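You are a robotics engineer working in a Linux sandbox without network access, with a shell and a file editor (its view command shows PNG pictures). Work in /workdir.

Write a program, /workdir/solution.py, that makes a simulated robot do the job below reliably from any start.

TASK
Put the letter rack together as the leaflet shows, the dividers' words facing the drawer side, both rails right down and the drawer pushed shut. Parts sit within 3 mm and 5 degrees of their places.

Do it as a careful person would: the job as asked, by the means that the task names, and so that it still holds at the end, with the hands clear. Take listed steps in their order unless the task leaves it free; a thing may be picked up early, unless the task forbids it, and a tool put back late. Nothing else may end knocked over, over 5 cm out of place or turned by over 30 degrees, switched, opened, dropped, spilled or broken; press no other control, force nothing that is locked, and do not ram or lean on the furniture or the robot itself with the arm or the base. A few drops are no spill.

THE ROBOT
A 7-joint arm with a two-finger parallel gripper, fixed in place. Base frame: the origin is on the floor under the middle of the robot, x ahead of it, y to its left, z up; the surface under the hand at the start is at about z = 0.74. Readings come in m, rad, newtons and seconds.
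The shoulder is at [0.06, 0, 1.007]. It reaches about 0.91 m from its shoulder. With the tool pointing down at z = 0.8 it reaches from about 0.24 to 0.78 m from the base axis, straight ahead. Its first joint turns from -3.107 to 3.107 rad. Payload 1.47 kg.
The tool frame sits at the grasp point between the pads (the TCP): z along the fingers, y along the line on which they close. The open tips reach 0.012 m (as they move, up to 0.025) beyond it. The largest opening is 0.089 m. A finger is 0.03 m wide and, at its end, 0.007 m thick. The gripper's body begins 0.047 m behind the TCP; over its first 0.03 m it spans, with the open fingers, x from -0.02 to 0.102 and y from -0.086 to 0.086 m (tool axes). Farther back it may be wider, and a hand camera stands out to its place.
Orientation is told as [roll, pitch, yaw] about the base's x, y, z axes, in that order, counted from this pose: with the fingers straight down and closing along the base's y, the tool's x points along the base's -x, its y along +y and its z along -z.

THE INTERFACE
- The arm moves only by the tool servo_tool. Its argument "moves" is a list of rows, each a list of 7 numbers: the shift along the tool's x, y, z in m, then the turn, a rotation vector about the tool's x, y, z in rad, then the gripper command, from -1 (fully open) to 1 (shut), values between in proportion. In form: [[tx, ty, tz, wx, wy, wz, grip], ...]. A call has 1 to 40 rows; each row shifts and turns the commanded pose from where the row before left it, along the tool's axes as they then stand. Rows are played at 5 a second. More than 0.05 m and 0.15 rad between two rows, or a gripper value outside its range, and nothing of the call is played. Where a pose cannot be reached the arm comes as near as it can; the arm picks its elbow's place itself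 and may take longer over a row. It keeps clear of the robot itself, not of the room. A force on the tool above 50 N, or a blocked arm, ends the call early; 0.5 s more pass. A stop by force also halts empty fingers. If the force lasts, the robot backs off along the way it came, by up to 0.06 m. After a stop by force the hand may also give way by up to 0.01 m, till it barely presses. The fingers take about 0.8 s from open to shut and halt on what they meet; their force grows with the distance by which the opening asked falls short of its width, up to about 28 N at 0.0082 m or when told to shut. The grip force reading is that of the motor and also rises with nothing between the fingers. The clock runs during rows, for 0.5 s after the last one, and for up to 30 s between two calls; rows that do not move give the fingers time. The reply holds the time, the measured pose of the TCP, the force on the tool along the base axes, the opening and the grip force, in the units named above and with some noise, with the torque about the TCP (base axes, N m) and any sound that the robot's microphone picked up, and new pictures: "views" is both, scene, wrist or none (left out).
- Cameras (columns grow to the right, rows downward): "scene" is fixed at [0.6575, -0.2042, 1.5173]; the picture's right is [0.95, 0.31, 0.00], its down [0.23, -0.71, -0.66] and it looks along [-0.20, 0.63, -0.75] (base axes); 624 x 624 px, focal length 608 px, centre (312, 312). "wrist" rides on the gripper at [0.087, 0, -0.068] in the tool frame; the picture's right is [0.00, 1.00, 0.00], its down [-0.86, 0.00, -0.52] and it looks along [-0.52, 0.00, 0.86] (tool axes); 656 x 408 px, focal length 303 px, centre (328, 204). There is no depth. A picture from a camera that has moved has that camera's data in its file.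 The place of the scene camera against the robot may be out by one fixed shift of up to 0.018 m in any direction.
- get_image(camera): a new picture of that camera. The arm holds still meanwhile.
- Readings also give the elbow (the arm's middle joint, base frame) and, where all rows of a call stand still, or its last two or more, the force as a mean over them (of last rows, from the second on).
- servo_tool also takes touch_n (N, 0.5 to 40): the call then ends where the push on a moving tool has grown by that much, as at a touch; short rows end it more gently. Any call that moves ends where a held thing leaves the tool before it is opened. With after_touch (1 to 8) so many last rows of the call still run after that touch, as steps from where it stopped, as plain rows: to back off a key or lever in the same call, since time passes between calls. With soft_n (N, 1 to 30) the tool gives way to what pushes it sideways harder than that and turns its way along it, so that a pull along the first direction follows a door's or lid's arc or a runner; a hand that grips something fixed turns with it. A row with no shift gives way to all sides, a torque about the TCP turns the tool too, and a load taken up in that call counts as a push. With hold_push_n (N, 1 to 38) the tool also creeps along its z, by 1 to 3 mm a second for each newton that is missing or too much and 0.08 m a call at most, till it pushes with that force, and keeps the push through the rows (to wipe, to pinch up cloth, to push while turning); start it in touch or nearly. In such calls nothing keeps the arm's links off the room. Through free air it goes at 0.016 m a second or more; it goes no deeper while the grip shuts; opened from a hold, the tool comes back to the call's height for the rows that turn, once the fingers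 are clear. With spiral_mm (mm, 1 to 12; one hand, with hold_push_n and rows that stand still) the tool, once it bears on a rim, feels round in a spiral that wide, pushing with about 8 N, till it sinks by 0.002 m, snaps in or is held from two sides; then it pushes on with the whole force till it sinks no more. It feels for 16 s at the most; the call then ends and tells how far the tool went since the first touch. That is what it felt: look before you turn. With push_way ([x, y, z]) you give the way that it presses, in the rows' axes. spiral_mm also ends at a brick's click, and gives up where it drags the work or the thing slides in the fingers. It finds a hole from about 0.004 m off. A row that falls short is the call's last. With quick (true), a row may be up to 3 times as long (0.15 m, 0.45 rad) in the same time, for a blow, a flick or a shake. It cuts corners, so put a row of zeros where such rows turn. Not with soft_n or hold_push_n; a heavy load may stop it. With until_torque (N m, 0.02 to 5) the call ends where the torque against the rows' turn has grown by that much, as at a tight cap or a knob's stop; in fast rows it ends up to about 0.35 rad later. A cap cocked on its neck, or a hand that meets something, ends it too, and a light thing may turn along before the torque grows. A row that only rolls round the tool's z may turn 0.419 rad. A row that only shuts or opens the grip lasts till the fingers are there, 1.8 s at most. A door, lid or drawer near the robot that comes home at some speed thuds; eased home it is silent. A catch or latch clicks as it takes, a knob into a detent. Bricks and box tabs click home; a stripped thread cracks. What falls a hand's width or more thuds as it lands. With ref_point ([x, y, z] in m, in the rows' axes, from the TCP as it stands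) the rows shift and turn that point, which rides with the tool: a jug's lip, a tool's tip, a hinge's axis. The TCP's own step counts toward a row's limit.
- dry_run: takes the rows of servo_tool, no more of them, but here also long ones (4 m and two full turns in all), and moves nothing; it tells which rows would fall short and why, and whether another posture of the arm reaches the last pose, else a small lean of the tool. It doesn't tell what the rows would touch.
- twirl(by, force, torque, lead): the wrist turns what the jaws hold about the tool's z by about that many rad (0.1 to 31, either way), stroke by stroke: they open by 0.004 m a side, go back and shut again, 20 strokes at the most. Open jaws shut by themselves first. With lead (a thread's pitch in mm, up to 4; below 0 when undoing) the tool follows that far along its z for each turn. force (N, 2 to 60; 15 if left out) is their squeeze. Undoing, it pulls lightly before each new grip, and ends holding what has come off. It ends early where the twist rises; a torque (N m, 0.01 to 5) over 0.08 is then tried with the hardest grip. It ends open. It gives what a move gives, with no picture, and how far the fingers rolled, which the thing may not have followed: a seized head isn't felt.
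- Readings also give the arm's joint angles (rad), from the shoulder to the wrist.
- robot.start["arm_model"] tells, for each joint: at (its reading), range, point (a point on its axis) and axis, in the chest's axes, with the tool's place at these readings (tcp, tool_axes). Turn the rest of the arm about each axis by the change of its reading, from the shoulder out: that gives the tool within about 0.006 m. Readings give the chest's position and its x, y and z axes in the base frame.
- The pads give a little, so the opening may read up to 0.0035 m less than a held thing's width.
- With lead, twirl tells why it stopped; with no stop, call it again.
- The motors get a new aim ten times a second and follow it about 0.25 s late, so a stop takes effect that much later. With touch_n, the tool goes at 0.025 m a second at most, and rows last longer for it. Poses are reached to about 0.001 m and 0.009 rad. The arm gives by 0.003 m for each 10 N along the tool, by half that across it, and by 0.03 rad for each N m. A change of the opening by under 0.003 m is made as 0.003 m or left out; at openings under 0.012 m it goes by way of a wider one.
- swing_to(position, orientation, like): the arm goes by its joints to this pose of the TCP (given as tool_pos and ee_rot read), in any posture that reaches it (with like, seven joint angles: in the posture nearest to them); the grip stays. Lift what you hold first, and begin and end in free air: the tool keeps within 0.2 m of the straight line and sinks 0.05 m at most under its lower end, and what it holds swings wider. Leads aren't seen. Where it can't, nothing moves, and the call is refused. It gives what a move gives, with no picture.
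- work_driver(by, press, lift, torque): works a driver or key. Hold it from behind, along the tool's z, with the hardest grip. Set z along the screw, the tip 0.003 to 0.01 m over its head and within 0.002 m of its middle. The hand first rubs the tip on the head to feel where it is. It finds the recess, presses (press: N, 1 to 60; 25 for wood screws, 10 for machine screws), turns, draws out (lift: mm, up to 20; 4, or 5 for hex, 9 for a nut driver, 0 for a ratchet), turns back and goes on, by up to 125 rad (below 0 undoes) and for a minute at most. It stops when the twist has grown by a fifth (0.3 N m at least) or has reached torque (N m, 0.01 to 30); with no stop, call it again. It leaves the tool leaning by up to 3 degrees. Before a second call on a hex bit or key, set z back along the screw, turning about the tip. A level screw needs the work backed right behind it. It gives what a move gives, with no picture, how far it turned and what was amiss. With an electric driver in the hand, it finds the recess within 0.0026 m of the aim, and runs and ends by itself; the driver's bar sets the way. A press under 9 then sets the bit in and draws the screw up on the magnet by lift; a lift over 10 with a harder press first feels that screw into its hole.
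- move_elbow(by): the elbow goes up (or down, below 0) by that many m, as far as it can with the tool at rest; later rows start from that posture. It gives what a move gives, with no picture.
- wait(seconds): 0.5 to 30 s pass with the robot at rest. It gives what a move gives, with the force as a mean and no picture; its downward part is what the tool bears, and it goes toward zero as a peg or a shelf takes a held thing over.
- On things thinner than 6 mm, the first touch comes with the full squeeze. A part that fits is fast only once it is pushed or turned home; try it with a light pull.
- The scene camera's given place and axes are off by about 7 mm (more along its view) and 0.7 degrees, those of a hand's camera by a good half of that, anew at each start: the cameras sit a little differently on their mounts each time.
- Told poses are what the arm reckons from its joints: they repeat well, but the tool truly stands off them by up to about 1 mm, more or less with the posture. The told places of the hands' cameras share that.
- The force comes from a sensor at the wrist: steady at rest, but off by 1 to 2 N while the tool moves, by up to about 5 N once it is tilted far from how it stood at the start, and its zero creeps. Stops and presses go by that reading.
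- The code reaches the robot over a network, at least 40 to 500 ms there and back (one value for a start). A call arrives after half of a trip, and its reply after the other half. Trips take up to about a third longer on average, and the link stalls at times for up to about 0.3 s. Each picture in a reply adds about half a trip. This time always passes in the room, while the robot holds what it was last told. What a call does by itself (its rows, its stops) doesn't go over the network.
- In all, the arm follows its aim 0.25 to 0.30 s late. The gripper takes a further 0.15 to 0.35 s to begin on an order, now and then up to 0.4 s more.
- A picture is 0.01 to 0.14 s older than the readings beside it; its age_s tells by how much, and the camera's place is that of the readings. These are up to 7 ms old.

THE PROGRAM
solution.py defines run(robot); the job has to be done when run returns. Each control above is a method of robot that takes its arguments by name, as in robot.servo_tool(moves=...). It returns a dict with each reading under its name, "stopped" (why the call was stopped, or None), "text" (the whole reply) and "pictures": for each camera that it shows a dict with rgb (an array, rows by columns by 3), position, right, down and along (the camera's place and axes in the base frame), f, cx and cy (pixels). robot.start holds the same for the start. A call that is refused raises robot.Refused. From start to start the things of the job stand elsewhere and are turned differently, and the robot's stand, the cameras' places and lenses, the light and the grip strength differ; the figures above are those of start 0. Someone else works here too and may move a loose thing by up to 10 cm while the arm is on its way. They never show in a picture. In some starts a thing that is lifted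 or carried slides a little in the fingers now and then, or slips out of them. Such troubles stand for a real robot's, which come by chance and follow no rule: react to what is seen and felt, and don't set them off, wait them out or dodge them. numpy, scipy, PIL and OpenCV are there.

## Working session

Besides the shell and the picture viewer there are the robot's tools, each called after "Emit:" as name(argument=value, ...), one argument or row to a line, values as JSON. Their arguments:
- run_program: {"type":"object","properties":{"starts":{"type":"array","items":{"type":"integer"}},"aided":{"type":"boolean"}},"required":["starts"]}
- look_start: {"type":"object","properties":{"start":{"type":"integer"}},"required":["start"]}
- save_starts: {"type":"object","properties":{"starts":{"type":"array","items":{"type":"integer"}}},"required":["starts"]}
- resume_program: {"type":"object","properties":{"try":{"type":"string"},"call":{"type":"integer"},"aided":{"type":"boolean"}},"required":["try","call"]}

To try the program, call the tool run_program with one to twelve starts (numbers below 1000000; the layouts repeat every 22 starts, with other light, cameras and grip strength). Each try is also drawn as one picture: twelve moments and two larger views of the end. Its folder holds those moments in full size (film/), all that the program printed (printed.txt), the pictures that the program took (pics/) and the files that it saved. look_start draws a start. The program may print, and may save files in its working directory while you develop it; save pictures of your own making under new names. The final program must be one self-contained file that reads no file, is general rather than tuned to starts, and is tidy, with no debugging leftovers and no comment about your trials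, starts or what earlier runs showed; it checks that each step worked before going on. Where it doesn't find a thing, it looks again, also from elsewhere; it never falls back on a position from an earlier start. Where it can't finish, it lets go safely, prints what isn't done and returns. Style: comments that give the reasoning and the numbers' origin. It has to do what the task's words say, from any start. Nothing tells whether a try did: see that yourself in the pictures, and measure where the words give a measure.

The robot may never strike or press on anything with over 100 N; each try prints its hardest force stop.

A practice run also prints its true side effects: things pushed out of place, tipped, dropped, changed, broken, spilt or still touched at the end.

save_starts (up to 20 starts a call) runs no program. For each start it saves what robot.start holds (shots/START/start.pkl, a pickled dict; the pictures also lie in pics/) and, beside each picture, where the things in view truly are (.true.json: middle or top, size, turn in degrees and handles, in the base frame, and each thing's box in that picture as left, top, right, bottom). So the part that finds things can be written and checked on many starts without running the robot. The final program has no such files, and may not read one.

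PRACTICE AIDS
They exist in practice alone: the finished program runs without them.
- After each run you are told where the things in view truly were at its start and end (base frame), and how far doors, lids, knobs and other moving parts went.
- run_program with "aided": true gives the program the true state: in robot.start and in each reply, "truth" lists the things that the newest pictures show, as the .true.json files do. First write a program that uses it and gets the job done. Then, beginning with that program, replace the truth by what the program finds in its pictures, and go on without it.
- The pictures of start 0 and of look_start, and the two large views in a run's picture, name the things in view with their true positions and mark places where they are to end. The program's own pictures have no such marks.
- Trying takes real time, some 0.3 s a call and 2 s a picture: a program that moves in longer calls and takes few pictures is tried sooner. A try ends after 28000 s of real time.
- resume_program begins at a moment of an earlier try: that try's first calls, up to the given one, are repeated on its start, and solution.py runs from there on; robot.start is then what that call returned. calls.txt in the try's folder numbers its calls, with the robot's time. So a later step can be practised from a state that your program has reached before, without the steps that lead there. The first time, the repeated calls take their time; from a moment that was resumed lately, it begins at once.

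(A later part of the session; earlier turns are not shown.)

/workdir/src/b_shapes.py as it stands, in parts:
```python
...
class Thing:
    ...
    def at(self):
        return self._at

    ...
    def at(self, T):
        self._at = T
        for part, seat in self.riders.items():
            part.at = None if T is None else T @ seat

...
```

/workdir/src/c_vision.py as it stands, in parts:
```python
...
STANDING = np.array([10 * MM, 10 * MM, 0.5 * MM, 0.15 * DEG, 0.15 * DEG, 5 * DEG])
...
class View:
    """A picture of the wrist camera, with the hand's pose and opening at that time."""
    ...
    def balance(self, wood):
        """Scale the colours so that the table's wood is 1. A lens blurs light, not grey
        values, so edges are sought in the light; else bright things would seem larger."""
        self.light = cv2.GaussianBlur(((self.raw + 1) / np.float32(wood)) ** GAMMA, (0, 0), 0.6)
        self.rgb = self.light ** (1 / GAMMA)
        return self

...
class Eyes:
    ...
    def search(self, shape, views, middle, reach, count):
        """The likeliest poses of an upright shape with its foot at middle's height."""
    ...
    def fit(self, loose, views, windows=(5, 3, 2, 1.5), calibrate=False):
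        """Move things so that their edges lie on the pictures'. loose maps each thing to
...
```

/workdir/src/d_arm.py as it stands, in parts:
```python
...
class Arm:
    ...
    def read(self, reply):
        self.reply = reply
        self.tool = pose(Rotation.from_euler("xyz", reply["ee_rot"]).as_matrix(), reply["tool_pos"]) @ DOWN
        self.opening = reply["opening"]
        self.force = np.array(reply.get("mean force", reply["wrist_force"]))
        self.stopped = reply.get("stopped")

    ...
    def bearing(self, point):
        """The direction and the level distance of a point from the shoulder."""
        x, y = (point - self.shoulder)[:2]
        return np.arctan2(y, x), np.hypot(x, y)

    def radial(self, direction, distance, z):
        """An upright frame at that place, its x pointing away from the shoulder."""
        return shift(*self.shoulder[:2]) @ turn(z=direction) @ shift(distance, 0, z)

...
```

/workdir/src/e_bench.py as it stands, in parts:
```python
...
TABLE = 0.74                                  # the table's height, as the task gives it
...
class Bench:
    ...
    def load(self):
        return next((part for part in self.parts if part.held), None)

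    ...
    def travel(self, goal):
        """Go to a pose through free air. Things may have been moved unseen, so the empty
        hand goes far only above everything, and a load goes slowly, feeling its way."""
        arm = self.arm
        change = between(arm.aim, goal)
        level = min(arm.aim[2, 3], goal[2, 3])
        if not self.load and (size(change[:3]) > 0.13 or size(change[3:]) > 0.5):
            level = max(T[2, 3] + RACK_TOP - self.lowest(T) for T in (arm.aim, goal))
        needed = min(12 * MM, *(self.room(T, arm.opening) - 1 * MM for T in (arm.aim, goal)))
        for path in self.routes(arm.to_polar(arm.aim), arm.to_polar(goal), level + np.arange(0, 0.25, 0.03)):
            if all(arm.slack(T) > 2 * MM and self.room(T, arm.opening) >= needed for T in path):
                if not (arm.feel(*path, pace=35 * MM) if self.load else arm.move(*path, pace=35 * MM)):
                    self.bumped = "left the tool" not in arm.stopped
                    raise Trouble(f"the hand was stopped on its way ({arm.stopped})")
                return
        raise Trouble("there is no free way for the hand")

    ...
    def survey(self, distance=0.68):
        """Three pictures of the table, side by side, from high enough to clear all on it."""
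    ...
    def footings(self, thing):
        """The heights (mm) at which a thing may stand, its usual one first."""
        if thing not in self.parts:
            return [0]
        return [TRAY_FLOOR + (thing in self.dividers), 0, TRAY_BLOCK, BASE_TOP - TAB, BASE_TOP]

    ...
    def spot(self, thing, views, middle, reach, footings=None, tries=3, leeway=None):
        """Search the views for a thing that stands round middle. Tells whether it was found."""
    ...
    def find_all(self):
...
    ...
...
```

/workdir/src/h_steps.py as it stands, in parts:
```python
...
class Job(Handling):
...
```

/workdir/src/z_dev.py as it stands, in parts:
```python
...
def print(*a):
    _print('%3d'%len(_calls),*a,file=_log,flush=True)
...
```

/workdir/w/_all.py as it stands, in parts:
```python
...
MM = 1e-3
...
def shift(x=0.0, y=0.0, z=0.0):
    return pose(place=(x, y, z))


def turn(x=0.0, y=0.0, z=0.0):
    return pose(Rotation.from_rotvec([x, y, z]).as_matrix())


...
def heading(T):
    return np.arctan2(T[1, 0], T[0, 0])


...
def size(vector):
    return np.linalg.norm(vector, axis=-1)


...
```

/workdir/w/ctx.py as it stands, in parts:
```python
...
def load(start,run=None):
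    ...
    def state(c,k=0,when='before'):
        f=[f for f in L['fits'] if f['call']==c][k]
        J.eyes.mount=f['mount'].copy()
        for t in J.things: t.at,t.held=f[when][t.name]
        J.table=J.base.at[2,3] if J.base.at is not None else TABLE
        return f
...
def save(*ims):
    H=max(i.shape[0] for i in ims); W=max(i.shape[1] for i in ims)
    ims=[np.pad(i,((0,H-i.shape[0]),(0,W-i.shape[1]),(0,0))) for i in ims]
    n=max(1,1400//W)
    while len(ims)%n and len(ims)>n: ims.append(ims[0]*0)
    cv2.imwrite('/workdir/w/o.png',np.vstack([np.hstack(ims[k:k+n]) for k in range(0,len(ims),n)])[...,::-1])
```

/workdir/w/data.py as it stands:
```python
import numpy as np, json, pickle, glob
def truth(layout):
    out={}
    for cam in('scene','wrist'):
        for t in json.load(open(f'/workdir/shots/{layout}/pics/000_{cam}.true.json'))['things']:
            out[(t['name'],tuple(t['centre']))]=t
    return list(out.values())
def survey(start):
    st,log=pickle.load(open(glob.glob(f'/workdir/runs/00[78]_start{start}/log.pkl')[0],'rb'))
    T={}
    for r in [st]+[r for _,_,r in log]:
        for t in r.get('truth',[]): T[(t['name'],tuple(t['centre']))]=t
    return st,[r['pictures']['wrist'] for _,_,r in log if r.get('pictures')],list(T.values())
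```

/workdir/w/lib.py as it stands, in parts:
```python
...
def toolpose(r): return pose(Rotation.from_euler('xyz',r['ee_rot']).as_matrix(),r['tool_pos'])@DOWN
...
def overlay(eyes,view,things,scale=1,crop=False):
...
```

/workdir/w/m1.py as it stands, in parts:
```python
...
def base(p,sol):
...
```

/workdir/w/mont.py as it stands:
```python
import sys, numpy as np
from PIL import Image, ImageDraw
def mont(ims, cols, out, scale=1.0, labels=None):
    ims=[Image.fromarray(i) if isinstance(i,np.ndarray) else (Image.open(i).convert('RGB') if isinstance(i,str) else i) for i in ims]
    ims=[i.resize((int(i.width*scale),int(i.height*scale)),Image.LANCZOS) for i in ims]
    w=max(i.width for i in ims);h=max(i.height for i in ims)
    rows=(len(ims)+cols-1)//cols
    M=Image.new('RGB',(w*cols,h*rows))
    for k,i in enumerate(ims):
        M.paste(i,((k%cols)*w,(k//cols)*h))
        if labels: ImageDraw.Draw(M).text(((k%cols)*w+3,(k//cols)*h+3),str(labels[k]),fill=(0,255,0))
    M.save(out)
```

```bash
            level = np.r_[middle[:2], self.table + footing * MM]
            for place, score in self.eyes.search(thing.shape, views, level, reach, tries + len(twins)):
                if score > 0.2 and all(size(place[:2, 3] - twin.at[:2, 3]) > 15 * MM for twin in twins):
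                    thing.at = place
                    share = self.eyes.fit({thing: self.leeway(thing) if leeway is None else leeway}, views)[0]
                    found.append((score * share, share, thing.at))
        merit, share, thing.at = max(found, key=lambda entry: entry[0], default=(0, 0, None))
        print(f"  spot {thing.name}: {np.round(sorted(m for m, *_ in found)[:-5:-1], 2)} {share:.2f}") #D
        if merit < (0.3 if thing is self.base else 0.22) or share < 0.5:
            thing.at = before
            return False
        return True

    def calibrate(self, views):
        """Find how the camera sits on the hand from views of the base from all round."""
        leeway = STANDING + [0, 0, 2 * MM, 0, 0, 0]
        self.base.at = shift(*self.base.at[:2, 3], TABLE) @ turn(z=heading(self.base.at))
        share = self.eyes.fit({self.base: leeway}, views, (10, 8, 6, 4, 3, 2, 1.5, 1.5), calibrate=True)[0]
        print(f"  calibrate {share:.2f} {np.round(self.eyes.mount / MM, 1)} table {self.base.at[2, 3]:.4f}") #D
        if share < 0.7:
            self.eyes.mount = np.zeros(7)
            raise Trouble("the pictures of the base do not agree")
        self.table = self.base.at[2, 3]

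    def find_all(self):
        """Find the base, calibrate the camera on it, then find the trays and what they hold."""
        views = self.survey()
        if not any(self.spot(self.base, [view], self.middle, 0.35, tries=2, leeway=ROUGH)
                   for view in (views[1], views[0], views[2])):
            views = self.survey(0.55)
            if not any(self.spot(self.base, [view], self.middle, 0.45, leeway=ROUGH) for view in views):
                raise Trouble("the base is not to be seen")
        rounds = self.look_round(carry(self.base.at, [0, 0, BASE_TOP * MM]), 0.34, (-1.9, 0, 1.9))
        self.calibrate(views + rounds)
        self.overview = views + rounds
        # Seen from the robot, the dividers' tray is left of the base, the other one right.
        direction = self.arm.bearing(self.base.at[:3, 3])[0]
        for tray, side, parts in zip(self.trays, (1, -1), (self.parts[:4], self.parts[4:])):
            tray.last = self.arm.radial(direction + 0.5 * side, 0.66, self.table)[:3, 3]
            found = self.spot(tray, views, tray.last, 0.25)
            for part in parts:
                part.last = tray.at[:3, 3] if found else tray.last
                self.spot(part, views, part.last, 0.16, self.footings(part)[:1])

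    def review(self):
        """After a bump: look whether all things still are where they were."""
        self.bumped = False
        views = self.survey()
        for thing in self.things:
            if thing.at is not None and not thing.held and thing not in self.seats:
                if self.eyes.fit({thing: self.leeway(thing)}, views)[0] < 0.55:
                    self.lose(thing)

    def find(self, thing):
        """Look for a thing round the place where it was, and then over the whole table."""
        if not self.load:
            self.arm.open_to(FULL_OPENING)
        views = self.look_round(np.r_[thing.last[:2], self.table + 30 * MM], 0.36, (-1.2, 1.2))
        if not (self.spot(thing, views, thing.last, 0.16)
                or self.spot(thing, views + self.survey(), self.middle, 0.5, tries=6)):
            raise Trouble(f"the {thing.name} is not to be seen")
        print(f"  found {thing.name}", (thing.at[:3, 3] - thing.last) / MM, (thing.at[2, 3] - self.table) / MM) #D

    def on_table(self, points, views):
        """Which points on the table's level show as bare table, or lie under the base."""
        bare = self.base.shape.bounds.gap(carry(inverse(self.base.at), points + [0, 0, 20 * MM])) < 15 * MM
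        for view in views:
            wood = sample(view.colour("wood"), self.eyes.project(view, points)[0]) > 0.5
            bare |= wood & self.eyes.in_sight(view, points, [self.base])
        return bare
E
python - <<'E'
p='/workdir/src/f_job.py'; s=open(p).read()
a=s.index('    def find_all(self):'); b=s.index('    def tray_pull(self):')
s=s[:a]+'''    def __init__(self, robot):
        super().__init__(robot)
        self.pulls = 0
        self.tray_shift = np.zeros(3)         # how far the hand has slid the dividers' tray

    def in_tray(self):
        """The dividers that stand in their tray."""
        return [d for d in self.dividers if d not in self.seats and not d.held
                and tray_gap(d.at[None, :3, 3], self.trays[0].at) < 0]

'''+s[b:]
s=s.replace("waiting = [self.arm.bearing(d.at[:3, 3]) for d in self.dividers if d not in self.seats]","waiting = [self.arm.bearing(d.at[:3, 3]) for d in self.in_tray()]")
s=s.replace('''like a
    trailer; 0.12 m is''','''like a
    trailer; 0.105 m is''').replace("(0.12 ** 2 + lever @ lever)","(0.105 ** 2 + lever @ lever)")
s=s.replace('''print(f"  pull {np.round(way / MM)} cost {cost / MM:.0f}")''','''print(f"  pull {np.round(way / MM)} cost {cost / MM:.0f}") #D''')
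s=s.replace("self.pulls > 6","self.pulls > 10")
a=s.index('                    self.travel(above)\n'); b=s.index('        raise Trouble("the base is out of reach")')
s=s[:a]+'''                    self.travel(above)
                    arm.rest()
                    arm.feel(pin, force=4, pace=2 * MM)
                    if arm.tool[2, 3] < pin[2, 3] + 3 * MM:
                        # The recess is shallow, so the tips are kept pressed on its floor.
                        arm.move(pulled, pace=5 * MM, hold_push_n=6, touch_n=25)
                        print("  pulled", lean, arm.stopped, arm.force, (arm.tool - pulled)[:3, 3] / MM) #D
                        arm.aim = arm.tool
                        gone = (arm.tool - pin)[:3, 3] @ way / (way @ way) - size(play) / size(way)
                        for _ in range(10):
                            base.at = trail(base.at, gone * way / 10)
                    arm.move(shift(*-play / 3 + 5 * MM * UP) @ arm.aim, shift(z=35 * MM) @ arm.aim)
                    guess = base.at #D
                    view = self.look_at(carry(base.at, [0, 0, BASE_TOP * MM]), 0.3, spin)
                    if not self.spot(base, [view], base.at[:3, 3], 0.15, tries=2):
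                        self.lose(base)
                        raise Trouble("the base did not come along")
                    print("  against the guess", between(guess, base.at) / [MM, MM, MM, DEG, DEG, DEG]) #D
                    return
'''+s[b:]
open(p,'w').write(s)
E
cat > src/g_parts.py <<'E'


# ----------------------------------------------------------------------------
# What all parts have in common: taking one, lining it up, and easing it in.
# ----------------------------------------------------------------------------

UNITS = np.array([MM, MM, MM, DEG, DEG, DEG])

# The ways in which a part can slide between the pads: along the tool's x and z (mm), and
# about its y (degrees).
SLIDES = np.stack(np.meshgrid(np.arange(-7, 7.1, 0.5), np.arange(-5, 21), np.arange(-9, 9.1, 0.75)), -1).reshape(-1, 3)
SLID = np.array([shift(x * MM, 0, z * MM) @ turn(y=pitch * DEG) for x, z, pitch in SLIDES])


def grasp(x, y, tips, width, spin, lean=0.0):
    """The tool's pose in a part's frame, with the fingertips round (x, y, tips), all in mm.
    spin turns the camera from +x; lean tilts the wrist away from the camera's side."""
    return (shift(x * MM, y * MM, tips * MM) @ turn(z=spin) @ turn(y=-lean) @ OUTWARD
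            @ shift(z=-tip_length(width * MM)))


class Handling(Setup):
    def __init__(self, robot):
        super().__init__(robot)
        self.hold = None                      # the grasp by which the load was taken
        self.askew = False                    # whether the load may have moved from that

    def roomiest(self, options, poses, spare, enough=5 * MM):
        """The first option that leaves the hand enough room, else the one with the most.
        poses gives, for an option, the tool's poses with their openings."""
        best, most = None, -1 * MM
        for option in options:
            if all(self.arm.reaches(T) for T, _ in poses(option)):
                room = min(self.room(T, opening, spare, enough) for T, opening in poses(option))
                if room > most:
                    best, most = option, room
                if room == enough:
                    break
        print(f"  room {most / MM:.1f}", *([] if best is None else [self.arm.to_polar(T)[3:] for T, _ in poses(best)[1:]])) #D
        if best is None:
            raise Trouble("the hand has no room")
        return best

    def choose(self, part, grasps, places, opening, release):
        """A grasp that suits both where the part is and one of its places on the base."""
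        def poses(option):
            hold, place = option
            pick = part.at @ hold
            return (pick, opening), (shift(z=20 * MM) @ pick, opening), (self.base.at @ place @ hold, release)
        return self.roomiest([(hold, place) for hold in grasps for place in places], poses, [part])[0]

    def inspect(self, part, hold, aside):
        """Measure a part from two sides just before it is taken. Gives the first view."""
        before = part.at #D
        views = []
        for offset, back in ((shift(*aside), 0.11), (shift(), 0.07)):
            self.travel(self.within_reach(part.at @ offset @ hold @ shift(z=-back)))
            views.append(self.look())
            facing = part.at
            share = self.eyes.fit({part: self.leeway(part)}, views)[0]
            if share < 0.6:
                print(f"  inspect {part.name} {share:.2f} poor") #D
                part.at = facing
                if not self.spot(part, views, part.at[:3, 3], 25 * MM, [(part.at[2, 3] - self.table) / MM], 2):
                    self.lose(part)
                    raise Trouble(f"the {part.name} is not where it was")
                part.at = part.like(facing)
        print(f"  inspect {part.name} {share:.2f}", between(before, part.at) / UNITS) #D
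        return views[0]

    def take(self, part, hold, approach=35 * MM):
        arm = self.arm
        goal = part.at @ hold
        if not arm.feel(goal @ shift(z=-approach), goal):
            self.lose(part)
            raise Trouble(f"the fingers met something over the {part.name}")
        arm.open_to(0)
        print(f"  took {part.name}: opening {arm.opening / MM:.1f}", arm.force) #D
        if not self.grips(part):
            self.lose(part)
            raise Trouble(f"the fingers missed the {part.name}")
        # The pads centre and square the part; the other ways it stays as it stood.
        astray = between(goal, arm.tool) * [1, 0, 1, 0, 1, 0]
        part.at, part.held = inverse(hold @ step(astray)), True
        self.hold, self.askew = hold, False

    def grips(self, part):
        """Whether the opening suits the part; the pads give by up to 3.5 mm."""
        return -4 < self.arm.opening / MM - part.width < 2

    def lift(self, part, height=18 * MM):
        if not self.arm.nudge(height * UP, pace=4 * MM):
            raise Trouble(f"the {part.name} did not come up ({self.arm.stopped})")

    def let_go(self, part, opening):
        self.arm.open_to(opening)
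        part.at, part.held = part.place(self.arm.tool), False

    def has_slid(self, part, view):
        """Whether the held part has moved between the pads; if so, note its likeliest pose.
        The camera sees that plane edge-on, so only a clearly better match counts."""
        scores = self.eyes.scan(view, part, view.tool @ SLID @ part.at)
        near = (np.abs(SLIDES) <= [1, 1.5, 1]).all(1)
        best = np.argmax(scores - 0.02 * size(SLIDES / [1, 2, 1]))
        print(f"  scan {scores[near].max():.2f} +{scores[best] - scores[near].max():.2f}", SLIDES[best]) #D
        if scores[best] < scores[near].max() + 0.9:
            return False
        part.at = SLID[best] @ part.at
        return True

    def set_down(self, part):
        """Stand the held part on the nearest free bit of table; the fingers stay round it."""
        arm = self.arm
        here = part.place(arm.tool)
        offsets = np.stack(np.meshgrid(*[np.arange(-0.3, 0.31, 0.02)] * 2), -1).reshape(-1, 2)
        for offset in offsets[np.argsort(size(offsets))]:
            spot = shift(*here[:2, 3] + offset, self.table) @ turn(z=heading(here))
            goal, foot = spot @ inverse(part.at), carry(spot, part.shape.bounds.corners * [1.2, 1.2, 0])
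            if (arm.reaches(shift(z=30 * MM) @ goal) and arm.bearing(goal[:3, 3])[1] > 0.3
                    and self.room(shift(z=12 * MM) @ goal, arm.opening + 10 * MM) > 11 * MM
                    and self.on_table(foot, self.overview).all()):
                break
        else:
            raise Trouble(f"there is no room to set the {part.name} down")
        self.travel(shift(z=20 * MM) @ goal)
        arm.rest()
        if arm.feel(shift(z=-12 * MM) @ goal, force=3, pace=2 * MM) or not self.grips(part):
            raise Trouble(f"the {part.name} did not meet the table")
        print("  set down", between(spot, part.place(arm.tool)) / UNITS, arm.force - arm.free_force) #D
        self.let_go(part, (part.width + 8) * MM)
        part.at = shift(*part.at[:2, 3], self.table) @ turn(z=heading(part.at))

    def regrip(self, part):
        """Take a part afresh: on the table it stands level, at a height that is known."""
        self.set_down(part)
        if self.arm.feel(part.at @ self.hold, pace=2 * MM):
            before = part.at #D
            share = self.eyes.fit({part: self.leeway(part) * [0.3, 0.3, 0.2, 1, 0.3, 0.3]}, [self.look()], (8, 5, 3, 2, 1.5))
            print("  regrip", share, between(before, part.at) / UNITS) #D
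        self.take(part, self.hold, 0)
        self.lift(part)

    def hand_for(self, part, place):
        """The tool's pose that puts the held part at a pose in the base's frame."""
        return self.base.at @ place @ inverse(part.at)

    def off(self, part, place):
        """How far (mm, degrees) a part is from a pose in the base's frame."""
        return between(self.base.at @ place, part.place(self.arm.tool)) / UNITS

    def sight(self, part):
        """Measure the held part and the base in one picture, so that the errors of the
        camera and of the arm cancel between them."""
        view = self.look()
        if not self.grips(part):
            raise Trouble(f"the {part.name} has left the fingers")
        before = part.at, self.base.at
        leeway = HELD[[1, 0, 2, 4, 3, 5]] if part is self.drawer else HELD
        shares = self.eyes.fit({part: leeway, self.base: STANDING}, [view])
        print("  sight", np.round(shares, 2), "part", between(before[0], part.at) / UNITS, "base", between(before[1], self.base.at) / UNITS) #D
        if shares[1] < 0.45:
            self.base.at = before[1]
            self.lose(self.base)
            raise Trouble("the base is not where it was")
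        if self.has_slid(part, view) or shares[0] < 0.4:
            raise Trouble(f"the {part.name} has slid in the fingers")

    def line_up(self, part, place, point, axes):
        """Bring the held part to a pose on the base, with a point of it (mm) exactly
        right along the base's axes that are named."""
        arm = self.arm
        self.travel(shift(z=35 * MM) @ self.hand_for(part, place))
        self.sight(part)
        if not arm.feel(shift(z=30 * MM) @ self.hand_for(part, place),
                        shift(z=4 * MM) @ self.hand_for(part, place)):
            raise Trouble(f"the {part.name} was stopped on its way down ({arm.stopped})")
        self.sight(part)
        if not arm.trim(self.hand_for(part, place), carry(self.base.at @ place, np.array(point) * MM),
                        self.base.at[:3, axes].T):
            raise Trouble(f"the {part.name} was stopped near its place ({arm.stopped})")

    def ease_in(self, part, way, distance, slides):
        """Advance the held part along way. Where it bears on a rim, keep a light push
        and slide it aside (mm, in the base's axes) until the push goes."""
        arm = self.arm
        goal = shift(*distance * way) @ arm.aim
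        if arm.feel(goal, force=3, pace=1 * MM) and arm.push(way) < 1.5:
            return
        left = max(0.0, (goal[:3, 3] - arm.aim[:3, 3]) @ way)
        slides, slide, push = iter(slides), np.zeros(3), 0
        while self.grips(part):
            if push < 2:
                left = max(0.0, left - 1 * MM)
            else:
                slide = next(slides, None)
                if slide is None:
                    break
            aside = self.base.at[:3, :3] @ slide * MM
            if not arm.move(shift(*aside - left * way) @ goal, pace=0.5 * MM, rest=2):
                break
            push = arm.push(way)
            print(f"    left {left / MM:.1f} push {push:.1f} slide {slide}", arm.force - arm.free_force) #D
            if left == 0 and push < 1.5:
                return
        raise Trouble(f"the {part.name} does not find its way in")

    def check(self, part, seat, views):
        """Look whether a part that was let go is in its place: within the task's 3 mm and
        5 degrees, with some of that kept back for the error of looking."""
        self.seats.pop(part, None)
        part.at = self.base.at @ seat
        share = self.eyes.fit({part: SEATED / 4, self.base: STANDING}, views)[0]
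        miss = self.off(part, seat)
        print(f"  CHECK {part.name} {share:.2f}", miss) #D
        if share < 0.4 or size(miss[:3]) > 2.5 or size(miss[3:5]) > 3:
            self.lose(part)
            raise Trouble(f"the {part.name} is not in its place")
        self.seats[part] = seat
E
python - <<'E'
p='/workdir/src/h_steps.py'; s=open(p).read()
import re
s=re.sub(r'(\n +print\(f?"  [^\n]*)',r'\1 #D',s)
s=s.replace("self.take(handle, hold, 6)","self.take(handle, hold)").replace("self.take(divider, hold, 6)","self.take(divider, hold)").replace("self.take(rail, hold, 6)","self.take(rail, hold)").replace("self.take(drawer, hold, 50)","self.take(drawer, hold)").replace("self.take(cup, hold, 48)","self.take(cup, hold)")
s=re.sub(r'self\.lift\((\w+), 18 \* MM\)',r'self.lift(\1)',s)
s=s.replace("waiting = [d for d in self.dividers if d not in self.seats]\n        handle","waiting = self.in_tray()\n        handle")
s=s.replace('''            before = thing.at
            self.spot(thing, [view], thing.at[:3, 3], 0.025, 1)
            print("   ", thing.name, (thing.at[:3, 3] - before[:3, 3]) / MM) #D
''','''            if not self.spot(thing, [view], thing.at[:3, 3], 0.025, self.footings(thing)[:1], 1):
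                self.lose(thing)
''')
a=s.index('    def fetch_divider'); b=s.index('        self.face_robot(divider)\n')
s=s[:a]+'    def fetch_divider(self, divider, slot):\n'+s[b:]
s=s.replace("corner_at(-3, 3)","corner_at(-3, 3.5)").replace("path = [corner_at(4.5, 3), corner_at(4.5, -1.5), corner_at(5, -1.5, 0),","path = [corner_at(4.5, 3.5), corner_at(4.5, -2.5), corner_at(5, -2.5, 0),")
s=s.replace("if self.off(divider, slot)[2] > 4:","if self.off(divider, slot)[2] > 2.5 or not self.grips(divider):")
s=s.replace("self.check(divider, slot)","self.check(divider, slot, [self.look()])").replace("self.check(rail, seat)","self.check(rail, seat, [self.look()])").replace("self.check(drawer, seat)","self.check(drawer, seat, [self.look()])").replace("self.check(cup, seat)","self.check(cup, seat, [self.look()])")
a=s.index('        part.held, at, part.at = False'); b=s.index('    # -- drawer')
s=s[:a]+'        return self.room(tool, opening, spare=[part])\n\n'+s[b:]
a=s.index('        self.line_up(drawer'); b=s.index('        self.let_go(drawer')
s=s[:a]+'''        self.line_up(drawer, out_by(84), (0, DRAWER_BACK, 0), [0, 2])
        inward, lined = self.base.at[:3, 1], arm.aim
        self.ease_in(drawer, inward, 10 * MM,
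                     [(0, 0, 1.5), (0, 0, -1.5), (2, 0, -1.5), (2, 0, 1.5), (-2, 0, 1.5), (-2, 0, -1.5)])
        print("  entered", self.off(drawer, out_by(74)), arm.force - arm.free_force) #D
        arm.feel(shift(*12 * MM * inward) @ lined, shift(*40 * MM * inward) @ lined, force=4, pace=2 * MM)
        print("  in", self.off(drawer, out_by(44)), arm.stopped, arm.force - arm.free_force) #D
        if self.off(drawer, seat)[1] < -62 or not self.grips(drawer):
            raise Trouble("the drawer does not go in")
'''+s[b:]
s=s.replace("def out_by(mm, rise=0.5):","def out_by(mm, rise=0.7):")
a=s.index('    def next_step(self):')
s=s[:a]+'''    def check_all(self):
        """A last look from two sides, which also leaves the hand high above the rack."""
        self.arm.open_to(FULL_OPENING)
        views = self.look_round(carry(self.base.at, [0, 0, 0.07]), 0.32, (-1.6, 1.6))
        for part, seat in list(self.seats.items()):
            self.check(part, seat, views)
        self.finished = True

    def next_step(self):
        """The next thing to do. The parts go in in the leaflet's order."""
        lost = [thing for thing in self.things if thing.at is None and thing not in self.seats]
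        part = self.load or next((part for part in self.parts if part not in self.seats), None)
        if not self.overview:
            return self.find_all,
        if self.bumped:
            return self.review,
        if lost:
            return self.find, lost[0]
        if part is None:
            return self.check_all,
        if part.held and self.askew:
            return self.regrip, part
        if not part.held and self.drawer not in self.seats and self.cramped():
            return self.bring_base,
        if part in self.in_tray():
            way = self.tray_pull()
            if self.arm.bearing(part.at[:3, 3])[1] > UPRIGHT_REACH + 2 * MM:
                return self.shift_tray, way * (1 + 6 * MM / size(way))
            # The tray has to end within 5 cm of where it stood.
            if size(self.tray_shift) > 35 * MM and self.dividers[1] in self.seats:
                return self.shift_tray, -self.tray_shift
        put = (self.put_divider if part in self.dividers else self.put_rail if part in self.rails
               else self.put_drawer if part is self.drawer else self.put_cup)
        return put, part

    def back_off(self):
        """After a mishap: note what has left the hand, and draw straight up."""
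        arm, part = self.arm, self.load
        arm.move(rest=3)
        if part and not self.grips(part):
            self.lose(part)
        elif not part and arm.opening > 2 * MM:
            arm.open_to(min(arm.opening + 8 * MM, FULL_OPENING))
        self.askew = True
        arm.move(self.within_reach(shift(z=40 * MM) @ arm.aim), pace=5 * MM)

    def do(self, action, *arguments):
        action(*arguments)

    def work(self):
        self.finished = False
        mishaps = [0] * (len(self.parts) + 1)
        while not self.finished:
            try:
                self.do(*self.next_step())
            except Trouble as trouble:
                print("TROUBLE", trouble)
                mishaps[len(self.seats)] += 1
                if max(mishaps) > 3:
                    raise
                self.back_off()


def run(robot):
    try:
        Job(robot).work()
    except Trouble as trouble:
        print("Not done:", trouble)
'''
open(p,'w').write(s)
p='/workdir/src/d_arm.py'; s=open(p).read()
s=s.replace('''            print("    trim", miss / MM)\n''','')
s=s.replace('''            self.nudge(0.8 * miss @ ways)
''','''            if not self.nudge(0.8 * miss @ ways):
                return False
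''')
open(p,'w').write(s)
p='/workdir/src/z_dev.py'; s=open(p).read()
s=s.replace("_KEYS='wood table ahead tray_shift sure pulls'.split()","_KEYS='wood table ahead middle tray_shift bumped pulls hold askew'.split()")
s=s.replace("at={t.name:(t.at,t.held) for t in s.things},seats","at={t.name:(t.at,t.held,t.last) for t in s.things},seats")
s=s.replace("for t in s.things: t.at,t.held=c['at'][t.name]\n        s.seats={t:c['seats'][t.name] for t in s.things if t.name in c['seats']}","for t in s.things: t.at,t.held,t.last=c['at'][t.name]\n        s.seats.update({t:c['seats'][t.name] for t in s.things if t.name in c['seats']})")
s=s.replace("*[x.name for x in a]","*[getattr(x,'name',x) for x in a]")
s=s.replace("mount=s.mount.copy(),q=q","seats={t.name:v for t,v in s.things[0].riders.items()},mount=s.mount.copy(),q=q")
s=s.replace("    v=_look(s); v.call=len(_calls); return v","    v=_look(s); v.call=len(_calls); return v\n_lose=Job.lose\ndef _lo(s,t):\n    print('  LOSE',t.name,'held' if t.held else '', None if t.at is None else (t.place(s.arm.tool)[:3,3]-[0,0,s.table])/MM); _lose(s,t)\nJob.lose=_lo")
open(p,'w').write(s)
E
python build.py && python build.py final && python build.py && sed -n 1,75p src/h_steps.py
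```

```text
# ----------------------------------------------------------------------------
# The leaflet's steps 2 to 8.
# ----------------------------------------------------------------------------

class Job(Handling):
    # -- dividers -------------------------------------------------------------

    def divider_grasps(self, divider, overlap=24):
        top = DIVIDER_TOPS[divider.name.split()[0]]
        return [grasp(0, 0, top - overlap, 6, spin) for spin in (np.pi, 0)]

    def face_robot(self, part):
        """Of a flat part's two like poses, take the one whose -y side is toward the robot."""
        if part.at[:2, 1] @ (part.at[:2, 3] - self.arm.shoulder[:2]) < 0:
            part.at = part.at @ turn(z=np.pi)

    def shows_words(self, divider, view):
        """Whether the divider's -y face has print on it: it runs just under the top."""
        top = DIVIDER_TOPS[divider.name.split()[0]]
        band = np.stack(np.meshgrid(np.arange(-28, 29), -3, np.arange(top - 22, top - 8)), -1).reshape(-1, 3)
        points = carry(divider.at, band * MM)
        seen = self.eyes.in_sight(view, points, self.things)
        if seen.mean() < 0.5:
            raise Trouble(f"the face of the {divider.name} is hidden")
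        grey = np.log(sample(view.rgb, self.eyes.project(view, points[seen])[0])[:, 1])
        spread = np.ptp(np.percentile(grey, [5, 95]))
        print(f"  words {spread:.2f} seen {seen.mean():.2f}") #D
        return spread > 0.2

    def shift_tray(self, way):
        """Slide the dividers' tray by the nearest divider in it."""
        arm = self.arm
        waiting = self.in_tray()
        handle = min(waiting, key=lambda d: arm.bearing(d.at[:3, 3])[1])
        self.face_robot(handle)
        hold = self.roomiest(self.divider_grasps(handle, 30), lambda g: [(handle.at @ g, 0.024)], [handle])
        arm.open_to(0.024)
        self.inspect(handle, hold, (0, -0.09, 0))
        self.take(handle, hold)
        start = arm.aim
        arm.nudge(way, pace=4 * MM)
        print("  tray shifted", way / MM, arm.stopped, arm.force, arm.reply["wrist_torque"], arm.opening) #D
        self.let_go(handle, 0.024)
        self.tray_shift += arm.aim[:3, 3] - start[:3, 3]
        for thing in [self.trays[0]] + [d for d in waiting if d is not handle]:
            thing.at = arm.aim @ inverse(start) @ thing.at
        arm.nudge(60 * MM * UP, pace=12 * MM)
        view = self.look_at(carry(self.trays[0].at, [0, 0, 0.05]), 0.32, arm.to_polar(arm.aim)[5] / 2, 0.3)
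        for thing in [self.trays[0], *waiting]:
            if not self.spot(thing, [view], thing.at[:3, 3], 0.025, self.footings(thing)[:1], 1):
                self.lose(thing)

    def fetch_divider(self, divider, slot):
        self.face_robot(divider)
        self.arm.open_to(0.024)
        hold = self.choose(divider, self.divider_grasps(divider), [slot], 0.024, 0.014)
        if not self.shows_words(divider, self.inspect(divider, hold, (0, -0.09, 0))):
            divider.at = divider.at @ turn(z=np.pi)
            hold = self.choose(divider, self.divider_grasps(divider), [slot], 0.024, 0.014)
        self.take(divider, hold)
        self.lift(divider)

    def put_divider(self, divider):
        arm = self.arm
        slot = shift(SLOT_X * MM, SLOT_YS[self.dividers.index(divider)] * MM, (BASE_TOP - TAB) * MM)
        if not divider.held:
            self.fetch_divider(divider, slot)

        def corner_at(depth, short, tilt=5 * DEG):
            """One corner of the tab goes in first, short of the slot's end."""
            return slot @ shift((40 - short) * MM, 0, (TAB - depth) * MM) @ turn(y=tilt) @ shift(-40 * MM)

        self.line_up(divider, corner_at(-3, 3.5), (40, 0, 0), [1])
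```

```bash
cd /workdir && python - <<'E'
p='/workdir/src/e_bench.py'; s=open(p).read()
s=s.replace('''        if not self.load and (size(change[:3]) > 0.13 or size(change[3:]) > 0.5):
''','''        far = size(change[:3]) > 0.13 or size(change[3:]) > 0.5
        if far and not self.load or self.bumped or any(thing.at is None for thing in self.things):
''')
s=s.replace('''        self.bumped = False
        views = self.survey()
''','''        views = self.survey()
        self.bumped = False
''')
open(p,'w').write(s)
E
cd w; cat t1.py; python - <<'E'
from data import *
st,pics,T=survey(27); print(len(pics)); print([ (t['name'],t['centre'],t.get('foot_top_z')) for t in T])
st,log=pickle.load(open(glob.glob(f'/workdir/runs/00[78]_start27/log.pkl')[0],'rb'))
print([(n,bool(r.get('pictures')),r.get('tool_pos')) for n,k,r in log])
E
```

```text
from lib import *
import data
starts=[int(a) for a in sys.argv[1:]]
shapes={'letter rack base':base_shape(),'notched rail':rail_shape(),'stamp drawer':drawer_shape(),'pen cup':cup_shape(),'tray':tray_shape()}
for c,h in DIVIDER_TOPS.items(): shapes[c+' divider']=divider_shape(c,h)
ims=[]
for s in starts:
    st,log=pickle.load(open(glob.glob(f'../runs/00[78]_start{s}/log.pkl')[0],'rb')); T=data.survey(s)[2]
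    views=[View(r['pictures']['wrist'],toolpose(r),r['opening']) for _,_,r in log if r.get('pictures')]
    wood=np.median(np.concatenate([v.raw[190:250,100:556].reshape(-1,3) for v in views]),0)
    for v in views: v.balance(wood)
    eyes=Eyes(); t0=time.time()
    mid=views[1].told[:3,3]+views[1].told[:3,2]*1; mid=np.r_[.06,0,0]+(lambda d:d/size(d))(np.r_[views[1].told[:2,3]-[.06,0],0])*.62; mid[2]=.74
    out=f'{s} '
    def err(name,at):
        e=min(((between(tpose(t),at@turn(z=k))) for t in T if name in t['name'] for k in ((0,np.pi) if shapes[name].span<4 else (0,))),key=lambda e:size(e[:2])+.01*abs(e[5]))
        return '(%.0f,%.0f)'%(size(e[:2])/MM,e[5]/DEG*(shapes[name].span>0))
    b=Thing('base',shapes['letter rack base'])
    c=eyes.search(b.shape,views[1:2],mid,.25,2); b.at=c[0][0]; out+='base %.2f x%.2f'%(c[0][1],c[1][1])
    eyes.things.append(b)
    eyes.fit({b:STANDING},views[1:2])
    q=eyes.fit({b:STANDING},views,(8,6,4,3,2,1.5),True); out+=err('letter rack base',b.at)+'%.2f '%q[0]
    for name,z,n,lee in [('tray',0,2,STANDING)]+[('notched rail',.006,2,UPRIGHT)]:
        c=eyes.search(shapes[name],views,mid+[0,0,z],.48,n+1)
        out+='| '+name[:4]
        for k,(at,sc) in enumerate(c):
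            t=Thing(name,shapes[name],at); e0=err(name,at); q=eyes.fit({t:lee},views)
            if k<n: out+=' %.2f'%sc+err(name,t.at)+'%.2f'%q[0]; eyes.things.append(t)
            else: out+=' x%.2f/%.2f'%(sc,q[0])
    print(out.replace('0.','.'),'%.0fs'%(time.time()-t0),flush=True)
    ims+=[overlay(eyes,v,eyes.things,2)[:560] for v in views]
if len(starts)<3: mont(ims,1 if len(starts)==1 else 2,'a.png')
3
[('letter rack base', [0.473, 0.474, 0.761], [0.74, 0.782]), ('red divider', [0.248, 0.636, 0.784], [0.747, 0.821]), ('yellow divider', [0.212, 0.595, 0.794], [0.747, 0.841]), ('green divider', [0.321, 0.719, 0.804], [0.747, 0.861]), ('blue divider', [0.285, 0.677, 0.814], [0.747, 0.881]), ('notched rail', [0.652, 0.337, 0.766], [0.746, 0.786]), ('notched rail', [0.679, 0.295, 0.766], [0.746, 0.786]), ('pen cup', [0.791, 0.277, 0.783], [0.746, 0.821]), ('stamp drawer', [0.686, 0.211, 0.759], [0.746, 0.772]), ('divider tray', [0.275, 0.666, 0.749], [0.74, 0.759]), ('fittings tray', [0.702, 0.286, 0.749], [0.74, 0.758])]
[('swing_to', False, [0.4497, 0.2494, 1.0411]), ('servo_tool', True, [0.4493, 0.2497, 1.0407]), ('servo_tool', False, [0.2817, 0.4063, 1.0412]), ('servo_tool', True, [0.2825, 0.4055, 1.0412]), ('servo_tool', False, [0.0601, 0.4633, 1.0405]), ('servo_tool', True, [0.0599, 0.4632, 1.0404])]
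```

```bash
cd /workdir/w && cat > t1.py <<'E'
from lib import *
import data,builtins
log_=[]
def print(*a): log_.append(' '.join(map(str,a)))
import lib; lib.print=print
for s in map(int,sys.argv[1:]):
    st,log=pickle.load(open(glob.glob(f'../runs/00[78]_start{s}/log.pkl')[0],'rb')); T=data.survey(s)[2]
    class R: start=st
    J=Job(R); log_.clear()
    views=[View(r['pictures']['wrist'],toolpose(r),r['opening']) for _,_,r in log if r.get('pictures')]
    J.wood=np.median(np.concatenate([v.raw[200:300,220:440].reshape(-1,3) for v in views]),0)
    for v in views: v.balance(J.wood)
    J.survey=lambda *a:views; J.look_round=lambda *a:[]; t0=time.time()
    def cal(v):
        J.base.at=shift(*J.base.at[:2,3],TABLE)@turn(z=heading(J.base.at))
        J.eyes.fit({J.base:STANDING},v,(10,8,6,4,3,2,1.5,1.5),calibrate=True)
    J.calibrate=cal
    try: J.find_all()
    except Trouble as e: builtins.print(s,e)
    out=f'{s} '
    for t,l in zip(J.things,log_[-11:]):
        key=t.name.split()[-1] if t not in J.dividers+J.trays else t.name
        if t.at is None: out+=f' |{t.name} NONE '+l.split(':')[-1]; continue
        e=min(size(np.array(x['centre'][:2])-(t.at@shift(0,0,0))[:2,3]) for x in T if key in x['name'])
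        out+=' |%s %.0f %s'%(t.name[:2],e/MM,l.split('[')[1].replace(']','').split()[0]+'/'+l.split()[-1])
    builtins.print(out.replace('0.','.'),'%.0fs'%(time.time()-t0),flush=True)
E
(python t1.py $(seq 22 32) > a.txt &  python t1.py $(seq 33 43) > b.txt; wait); cat a.txt b.txt
```

```text
22  |ba 5 .7/.90 |di 4 .29/.58 |fi 2 .61/.82 |bl 5 .61/.86 |gr 4 .63/.87 |ye 4 .5/.80 |re 4 .51/.75 |fi 5 .59/.89 |se 5 .53/.88 |dr 4 .56/.93 |pe 5 .63/.86 14s
23  |ba 4 .73/.89 |di 8 .28/.52 |fi 5 .43/.83 |bl 4 .61/.88 |gr 4 .65/.83 |ye 3 .55/.84 |re 3 .54/.75 |fi 4 .47/.85 |se 4 .34/.86 |dr 4 .48/.84 |pe 5 .53/.68 13s
24  |ba 4 .81/.98 |di 5 .32/.58 |fi 3 .57/.75 |bl 4 .58/.84 |gr 5 .55/.86 |ye 4 .46/.75 |re 4 .46/.66 |fi 4 .68/.87 |se 5 .66/.83 |dr 5 .53/.83 |pe 5 .54/.82 13s
25  |ba 4 .73/.98 |di 3 .34/.58 |fi 6 .63/.82 |bl 4 .59/.92 |gr 5 .49/.80 |ye 3 .58/.81 |re 4 .5/.73 |fi 5 .53/.86 |se 4 .42/.88 |dr 5 .56/.90 |pe 5 .68/.90 13s
26  |ba 4 .74/.97 |di 5 .41/.73 |fi 4 .6/.83 |bl 5 .59/.89 |gr 4 .57/.88 |ye 4 .54/.81 |re 4 .56/.77 |fi 4 .68/.83 |se 5 .66/.83 |dr 4 .54/.84 |pe 5 .7/.88 13s
27  |ba 4 .7/.88 |divider tray NONE  [.24 .18 .15] .48 |fi 4 .63/.81 |bl 5 .48/.89 |gr 4 .6/.81 |ye 3 .57/.84 |re 4 .53/.74 |fi 4 .59/.86 |se 3 .47/.86 |dr 3 .58/.85 |pe 4 .69/.82 12s
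28  |ba 4 .69/.99 |di 3 .38/.69 |fi 2 .55/.80 |bl 3 .65/.86 |gr 3 .66/.83 |ye 2 .56/.85 |re 3 .53/.77 |fi 3 .57/.88 |se 3 .55/.85 |dr 4 .54/.85 |pe 3 .65/.85 12s
29  |ba 5 .57/.83 |di 5 .32/.57 |fi 5 .56/.79 |bl 4 .54/.92 |gr 4 .61/.86 |ye 4 .53/.78 |re 4 .45/.62 |fi 5 .58/.80 |se 5 .56/.73 |dr 5 .53/.86 |pe 10 .31/.82 13s
30  |ba 4 .77/.96 |di 4 .29/.58 |fi 2 .58/.81 |bl 4 .57/.85 |gr 4 .58/.83 |ye 3 .45/.74 |re 3 .49/.70 |fi 3 .7/.88 |se 3 .62/.84 |dr 4 .52/.87 |pe 4 .62/.80 13s
31  |ba 3 .75/.98 |di 3 .4/.75 |fi 3 .58/.83 |bl 3 .57/.88 |gr 4 .6/.86 |ye 2 .53/.79 |re 3 .54/.74 |fi 3 .71/.91 |se 3 .59/.91 |dr 4 .59/.90 |pe 3 .73/.93 13s
32  |ba 3 .78/.94 |di 3 .36/.70 |fi 4 .62/.82 |bl 3 .31/.51 |gr 0 .6/.85 |ye 3 .54/.80 |re 3 .49/.70 |fi 4 .66/.90 |se 3 .61/.79 |dr 4 .58/.90 |pe 3 .58/.88 12s
33  |ba 3 .81/.98 |divider tray NONE  [.16 .14 .12] .45 |fi 4 .48/.77 |bl 3 .58/.82 |gr 3 .59/.87 |ye 3 .57/.78 |re 3 .49/.70 |fi 4 .6/.74 |se 4 .58/.77 |dr 4 .49/.79 |pe 4 .68/.85 13s
34  |ba 5 .67/.87 |di 8 .33/.62 |fi 4 .55/.83 |bl 5 .37/.62 |gr 2 .63/.88 |ye 5 .5/.81 |re 4 .52/.76 |fi 4 .61/.84 |se 5 .46/.91 |dr 4 .51/.86 |pe 5 .57/.76 13s
35  |ba 5 .75/.95 |di 3 .27/.53 |fi 2 .53/.76 |bl 5 .63/.89 |gr 5 .53/.89 |ye 4 .41/.84 |re 5 .53/.75 |fi 5 .66/.88 |se 5 .65/.87 |dr 6 .54/.91 |pe 6 .7/.89 13s
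36  |ba 4 .58/.88 |di 7 .25/.53 |fi 4 .65/.85 |bl 4 .5/.89 |gr 4 .35/.52 |ye 9 .51/.82 |re 4 .55/.78 |fi 4 .73/.90 |se 4 .66/.87 |dr 4 .59/.90 |pe 4 .66/.90 13s
37  |ba 5 .75/.94 |divider tray NONE  [.24 .17 .08] .47 |fi 4 .39/.76 |bl 5 .3/.42 |green divider NONE  [.38] .66 |ye 7 .48/.78 |re 4 .54/.75 |fi 5 .62/.91 |se 4 .61/.83 |dr 4 .55/.93 |pe 5 .56/.80 12s
38  |ba 4 .61/.89 |di 6 .34/.66 |fi 5 .5/.83 |bl 5 .28/.43 |green divider NONE  [.61 .11] .83 |ye 5 .56/.78 |re 4 .5/.73 |fi 5 .66/.84 |se 5 .6/.86 |dr 4 .54/.85 |pe 6 .71/.90 12s
39  |ba 4 .67/.97 |di 5 .4/.68 |fi 3 .44/.76 |bl 4 .61/.85 |gr 5 .4/.86 |ye 4 .45/.86 |re 4 .41/.60 |fi 4 .58/.77 |se 4 .57/.85 |dr 4 .57/.93 |pe 6 .7/.86 12s
40  |ba 3 .75/.94 |di 3 .37/.66 |fittings tray NONE  [.59 .14 .05] .79 |bl 2 .61/.89 |gr 3 .53/.80 |ye 3 .52/.75 |re 3 .27/.41 |fi 3 .65/.82 |se 3 .59/.81 |dr 3 .54/.84 |pe 5 .55/.73 13s
41  |ba 5 .74/.95 |di 5 .34/.67 |fi 4 .56/.77 |bl 4 .53/.91 |gr 5 .61/.84 |ye 3 .53/.77 |re 4 .49/.71 |fi 5 .56/.83 |se 5 .56/.77 |dr 5 .51/.82 |pe 6 .55/.84 13s
42  |ba 6 .69/.97 |di 8 .35/.64 |fi 8 .61/.82 |bl 7 .56/.93 |gr 7 .62/.81 |ye 5 .54/.78 |re 5 .44/.63 |fi 7 .62/.81 |se 6 .57/.72 |dr 7 .54/.87 |pe 8 .59/.90 13s
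43  |ba 5 .67/.91 |di 1 .35/.61 |fi 3 .61/.82 |bl 4 .61/.87 |gr 5 .41/.61 |ye 8 .54/.83 |re 4 .55/.78 |fi 5 .71/.89 |se 5 .56/.88 |dr 5 .59/.93 |pe 6 .41/.80 12s
```

```bash
cd /workdir && python - <<'E'
p='/workdir/src/e_bench.py'; s=open(p).read()
a=s.index("        # Seen from the robot, the dividers' tray"); b=s.index("    def review(self):")
s=s[:a]+'''        # Seen from the robot, the dividers' tray is left of the base, the other one right.
        direction = self.arm.bearing(self.base.at[:3, 3])[0]
        for tray, side, parts in zip(self.trays, (1, -1), (self.parts[:4], self.parts[4:])):
            middle, reach = self.arm.radial(direction + 0.5 * side, 0.66, self.table)[:3, 3], 0.25
            # In the second round it is known what hides what.
            for thing in [tray, *parts] * 2:
                if tray.at is not None:
                    middle, reach = tray.at[:3, 3], 0.16
                if thing.at is None:
                    thing.last = middle
                    self.spot(thing, views, middle, reach, self.footings(thing)[:1])

'''+s[b:]
open(p,'w').write(s)
p='/workdir/w/t1.py'; s=open(p).read()
s=s.replace("for t,l in zip(J.things,log_[-11:]):","for t in J.things:\n        l=[l for l in log_ if t.name+':' in l][-1]")
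open(p,'w').write(s)
E
cd w; (python t1.py 27 33 37 > a.txt &  python t1.py 38 40 32 > b.txt; wait); cat a.txt b.txt
```

```text
27  |ba 4 .7/.88 |di 4 .28/.56 |fi 4 .53/.74 |bl 5 .63/.81 |gr 4 .48/.89 |ye 3 .6/.81 |re 4 .57/.84 |fi 4 .59/.86 |se 3 .47/.86 |dr 3 .58/.85 |pe 4 .69/.82 16s
33  |ba 3 .81/.98 |divider tray NONE  [.17 .15 .14] .49 |fi 4 .49/.70 |bl 3 .48/.77 |gr 3 .58/.82 |ye 3 .59/.87 |re 3 .57/.78 |fi 4 .6/.74 |se 4 .58/.77 |dr 4 .49/.79 |pe 4 .68/.85 15s
37  |ba 5 .75/.94 |di 6 .26/.51 |fi 4 .54/.75 |bl 5 .39/.76 |gr 5 .55/.78 |ye 7 .38/.66 |re 4 .48/.78 |fi 5 .62/.91 |se 4 .61/.83 |dr 4 .55/.93 |pe 5 .56/.80 16s
38  |ba 4 .61/.89 |di 6 .34/.66 |fi 5 .5/.73 |bl 5 .5/.83 |green divider NONE  [.28 .12 .08] .43 |ye 5 .61/.83 |re 4 .56/.78 |fi 5 .66/.84 |se 5 .6/.86 |dr 4 .54/.85 |pe 6 .71/.90 15s
40  |ba 3 .75/.94 |di 3 .37/.66 |fi 2 .44/.66 |bl 2 .59/.79 |gr 3 .61/.89 |ye 3 .53/.80 |re 3 .52/.75 |fi 3 .65/.82 |se 3 .59/.81 |dr 3 .54/.84 |pe 5 .55/.73 16s
32  |ba 3 .78/.94 |di 3 .36/.70 |fi 4 .49/.70 |bl 3 .62/.82 |gr 0 .31/.51 |ye 3 .6/.85 |re 3 .54/.80 |fi 4 .66/.90 |se 3 .61/.79 |dr 4 .58/.90 |pe 3 .58/.88 12s
```

```bash
cd /workdir/w && cat >> t1.py <<'E'
from ctx import save
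t=J.trays[0]
for c,sc in J.eyes.search(t.shape,views,t.last,.25,3):
    t.at=c; q=J.eyes.fit({t:STANDING},views); builtins.print(sc,q,t.at[:3,3],heading(t.at))
    if sc>0 and 'done' not in dir(): save(*[overlay(J.eyes,v,[t],3,True) for v in views[1:]]); done=1
builtins.print([x for x in T if 'tray' in x['name']])
E
python t1.py 33 | tail -4
```

```text
0.444146769848688 [np.float64(0.3157894736842105)] [0.656 0.282 0.74 ] 1.6363418471844446
0.35646566903348975 [np.float64(0.42391304347826086)] [0.694 0.287 0.74 ] 1.610788181566849
0.3525622434594562 [np.float64(0.4910313901345291)] [0.676 0.306 0.74 ] 0.03957169895096907
[{'name': 'fittings tray', 'centre': [0.687, -0.293, 0.749], 'size': [0.2, 0.24, 0.018], 'yaw': -93.0, 'tilt': 0, 'foot_top_z': [0.74, 0.758]}, {'name': 'divider tray', 'centre': [0.659, 0.286, 0.749], 'size': [0.2, 0.24, 0.019], 'yaw': -88.0, 'tilt': 0, 'foot_top_z': [0.74, 0.759]}]
```

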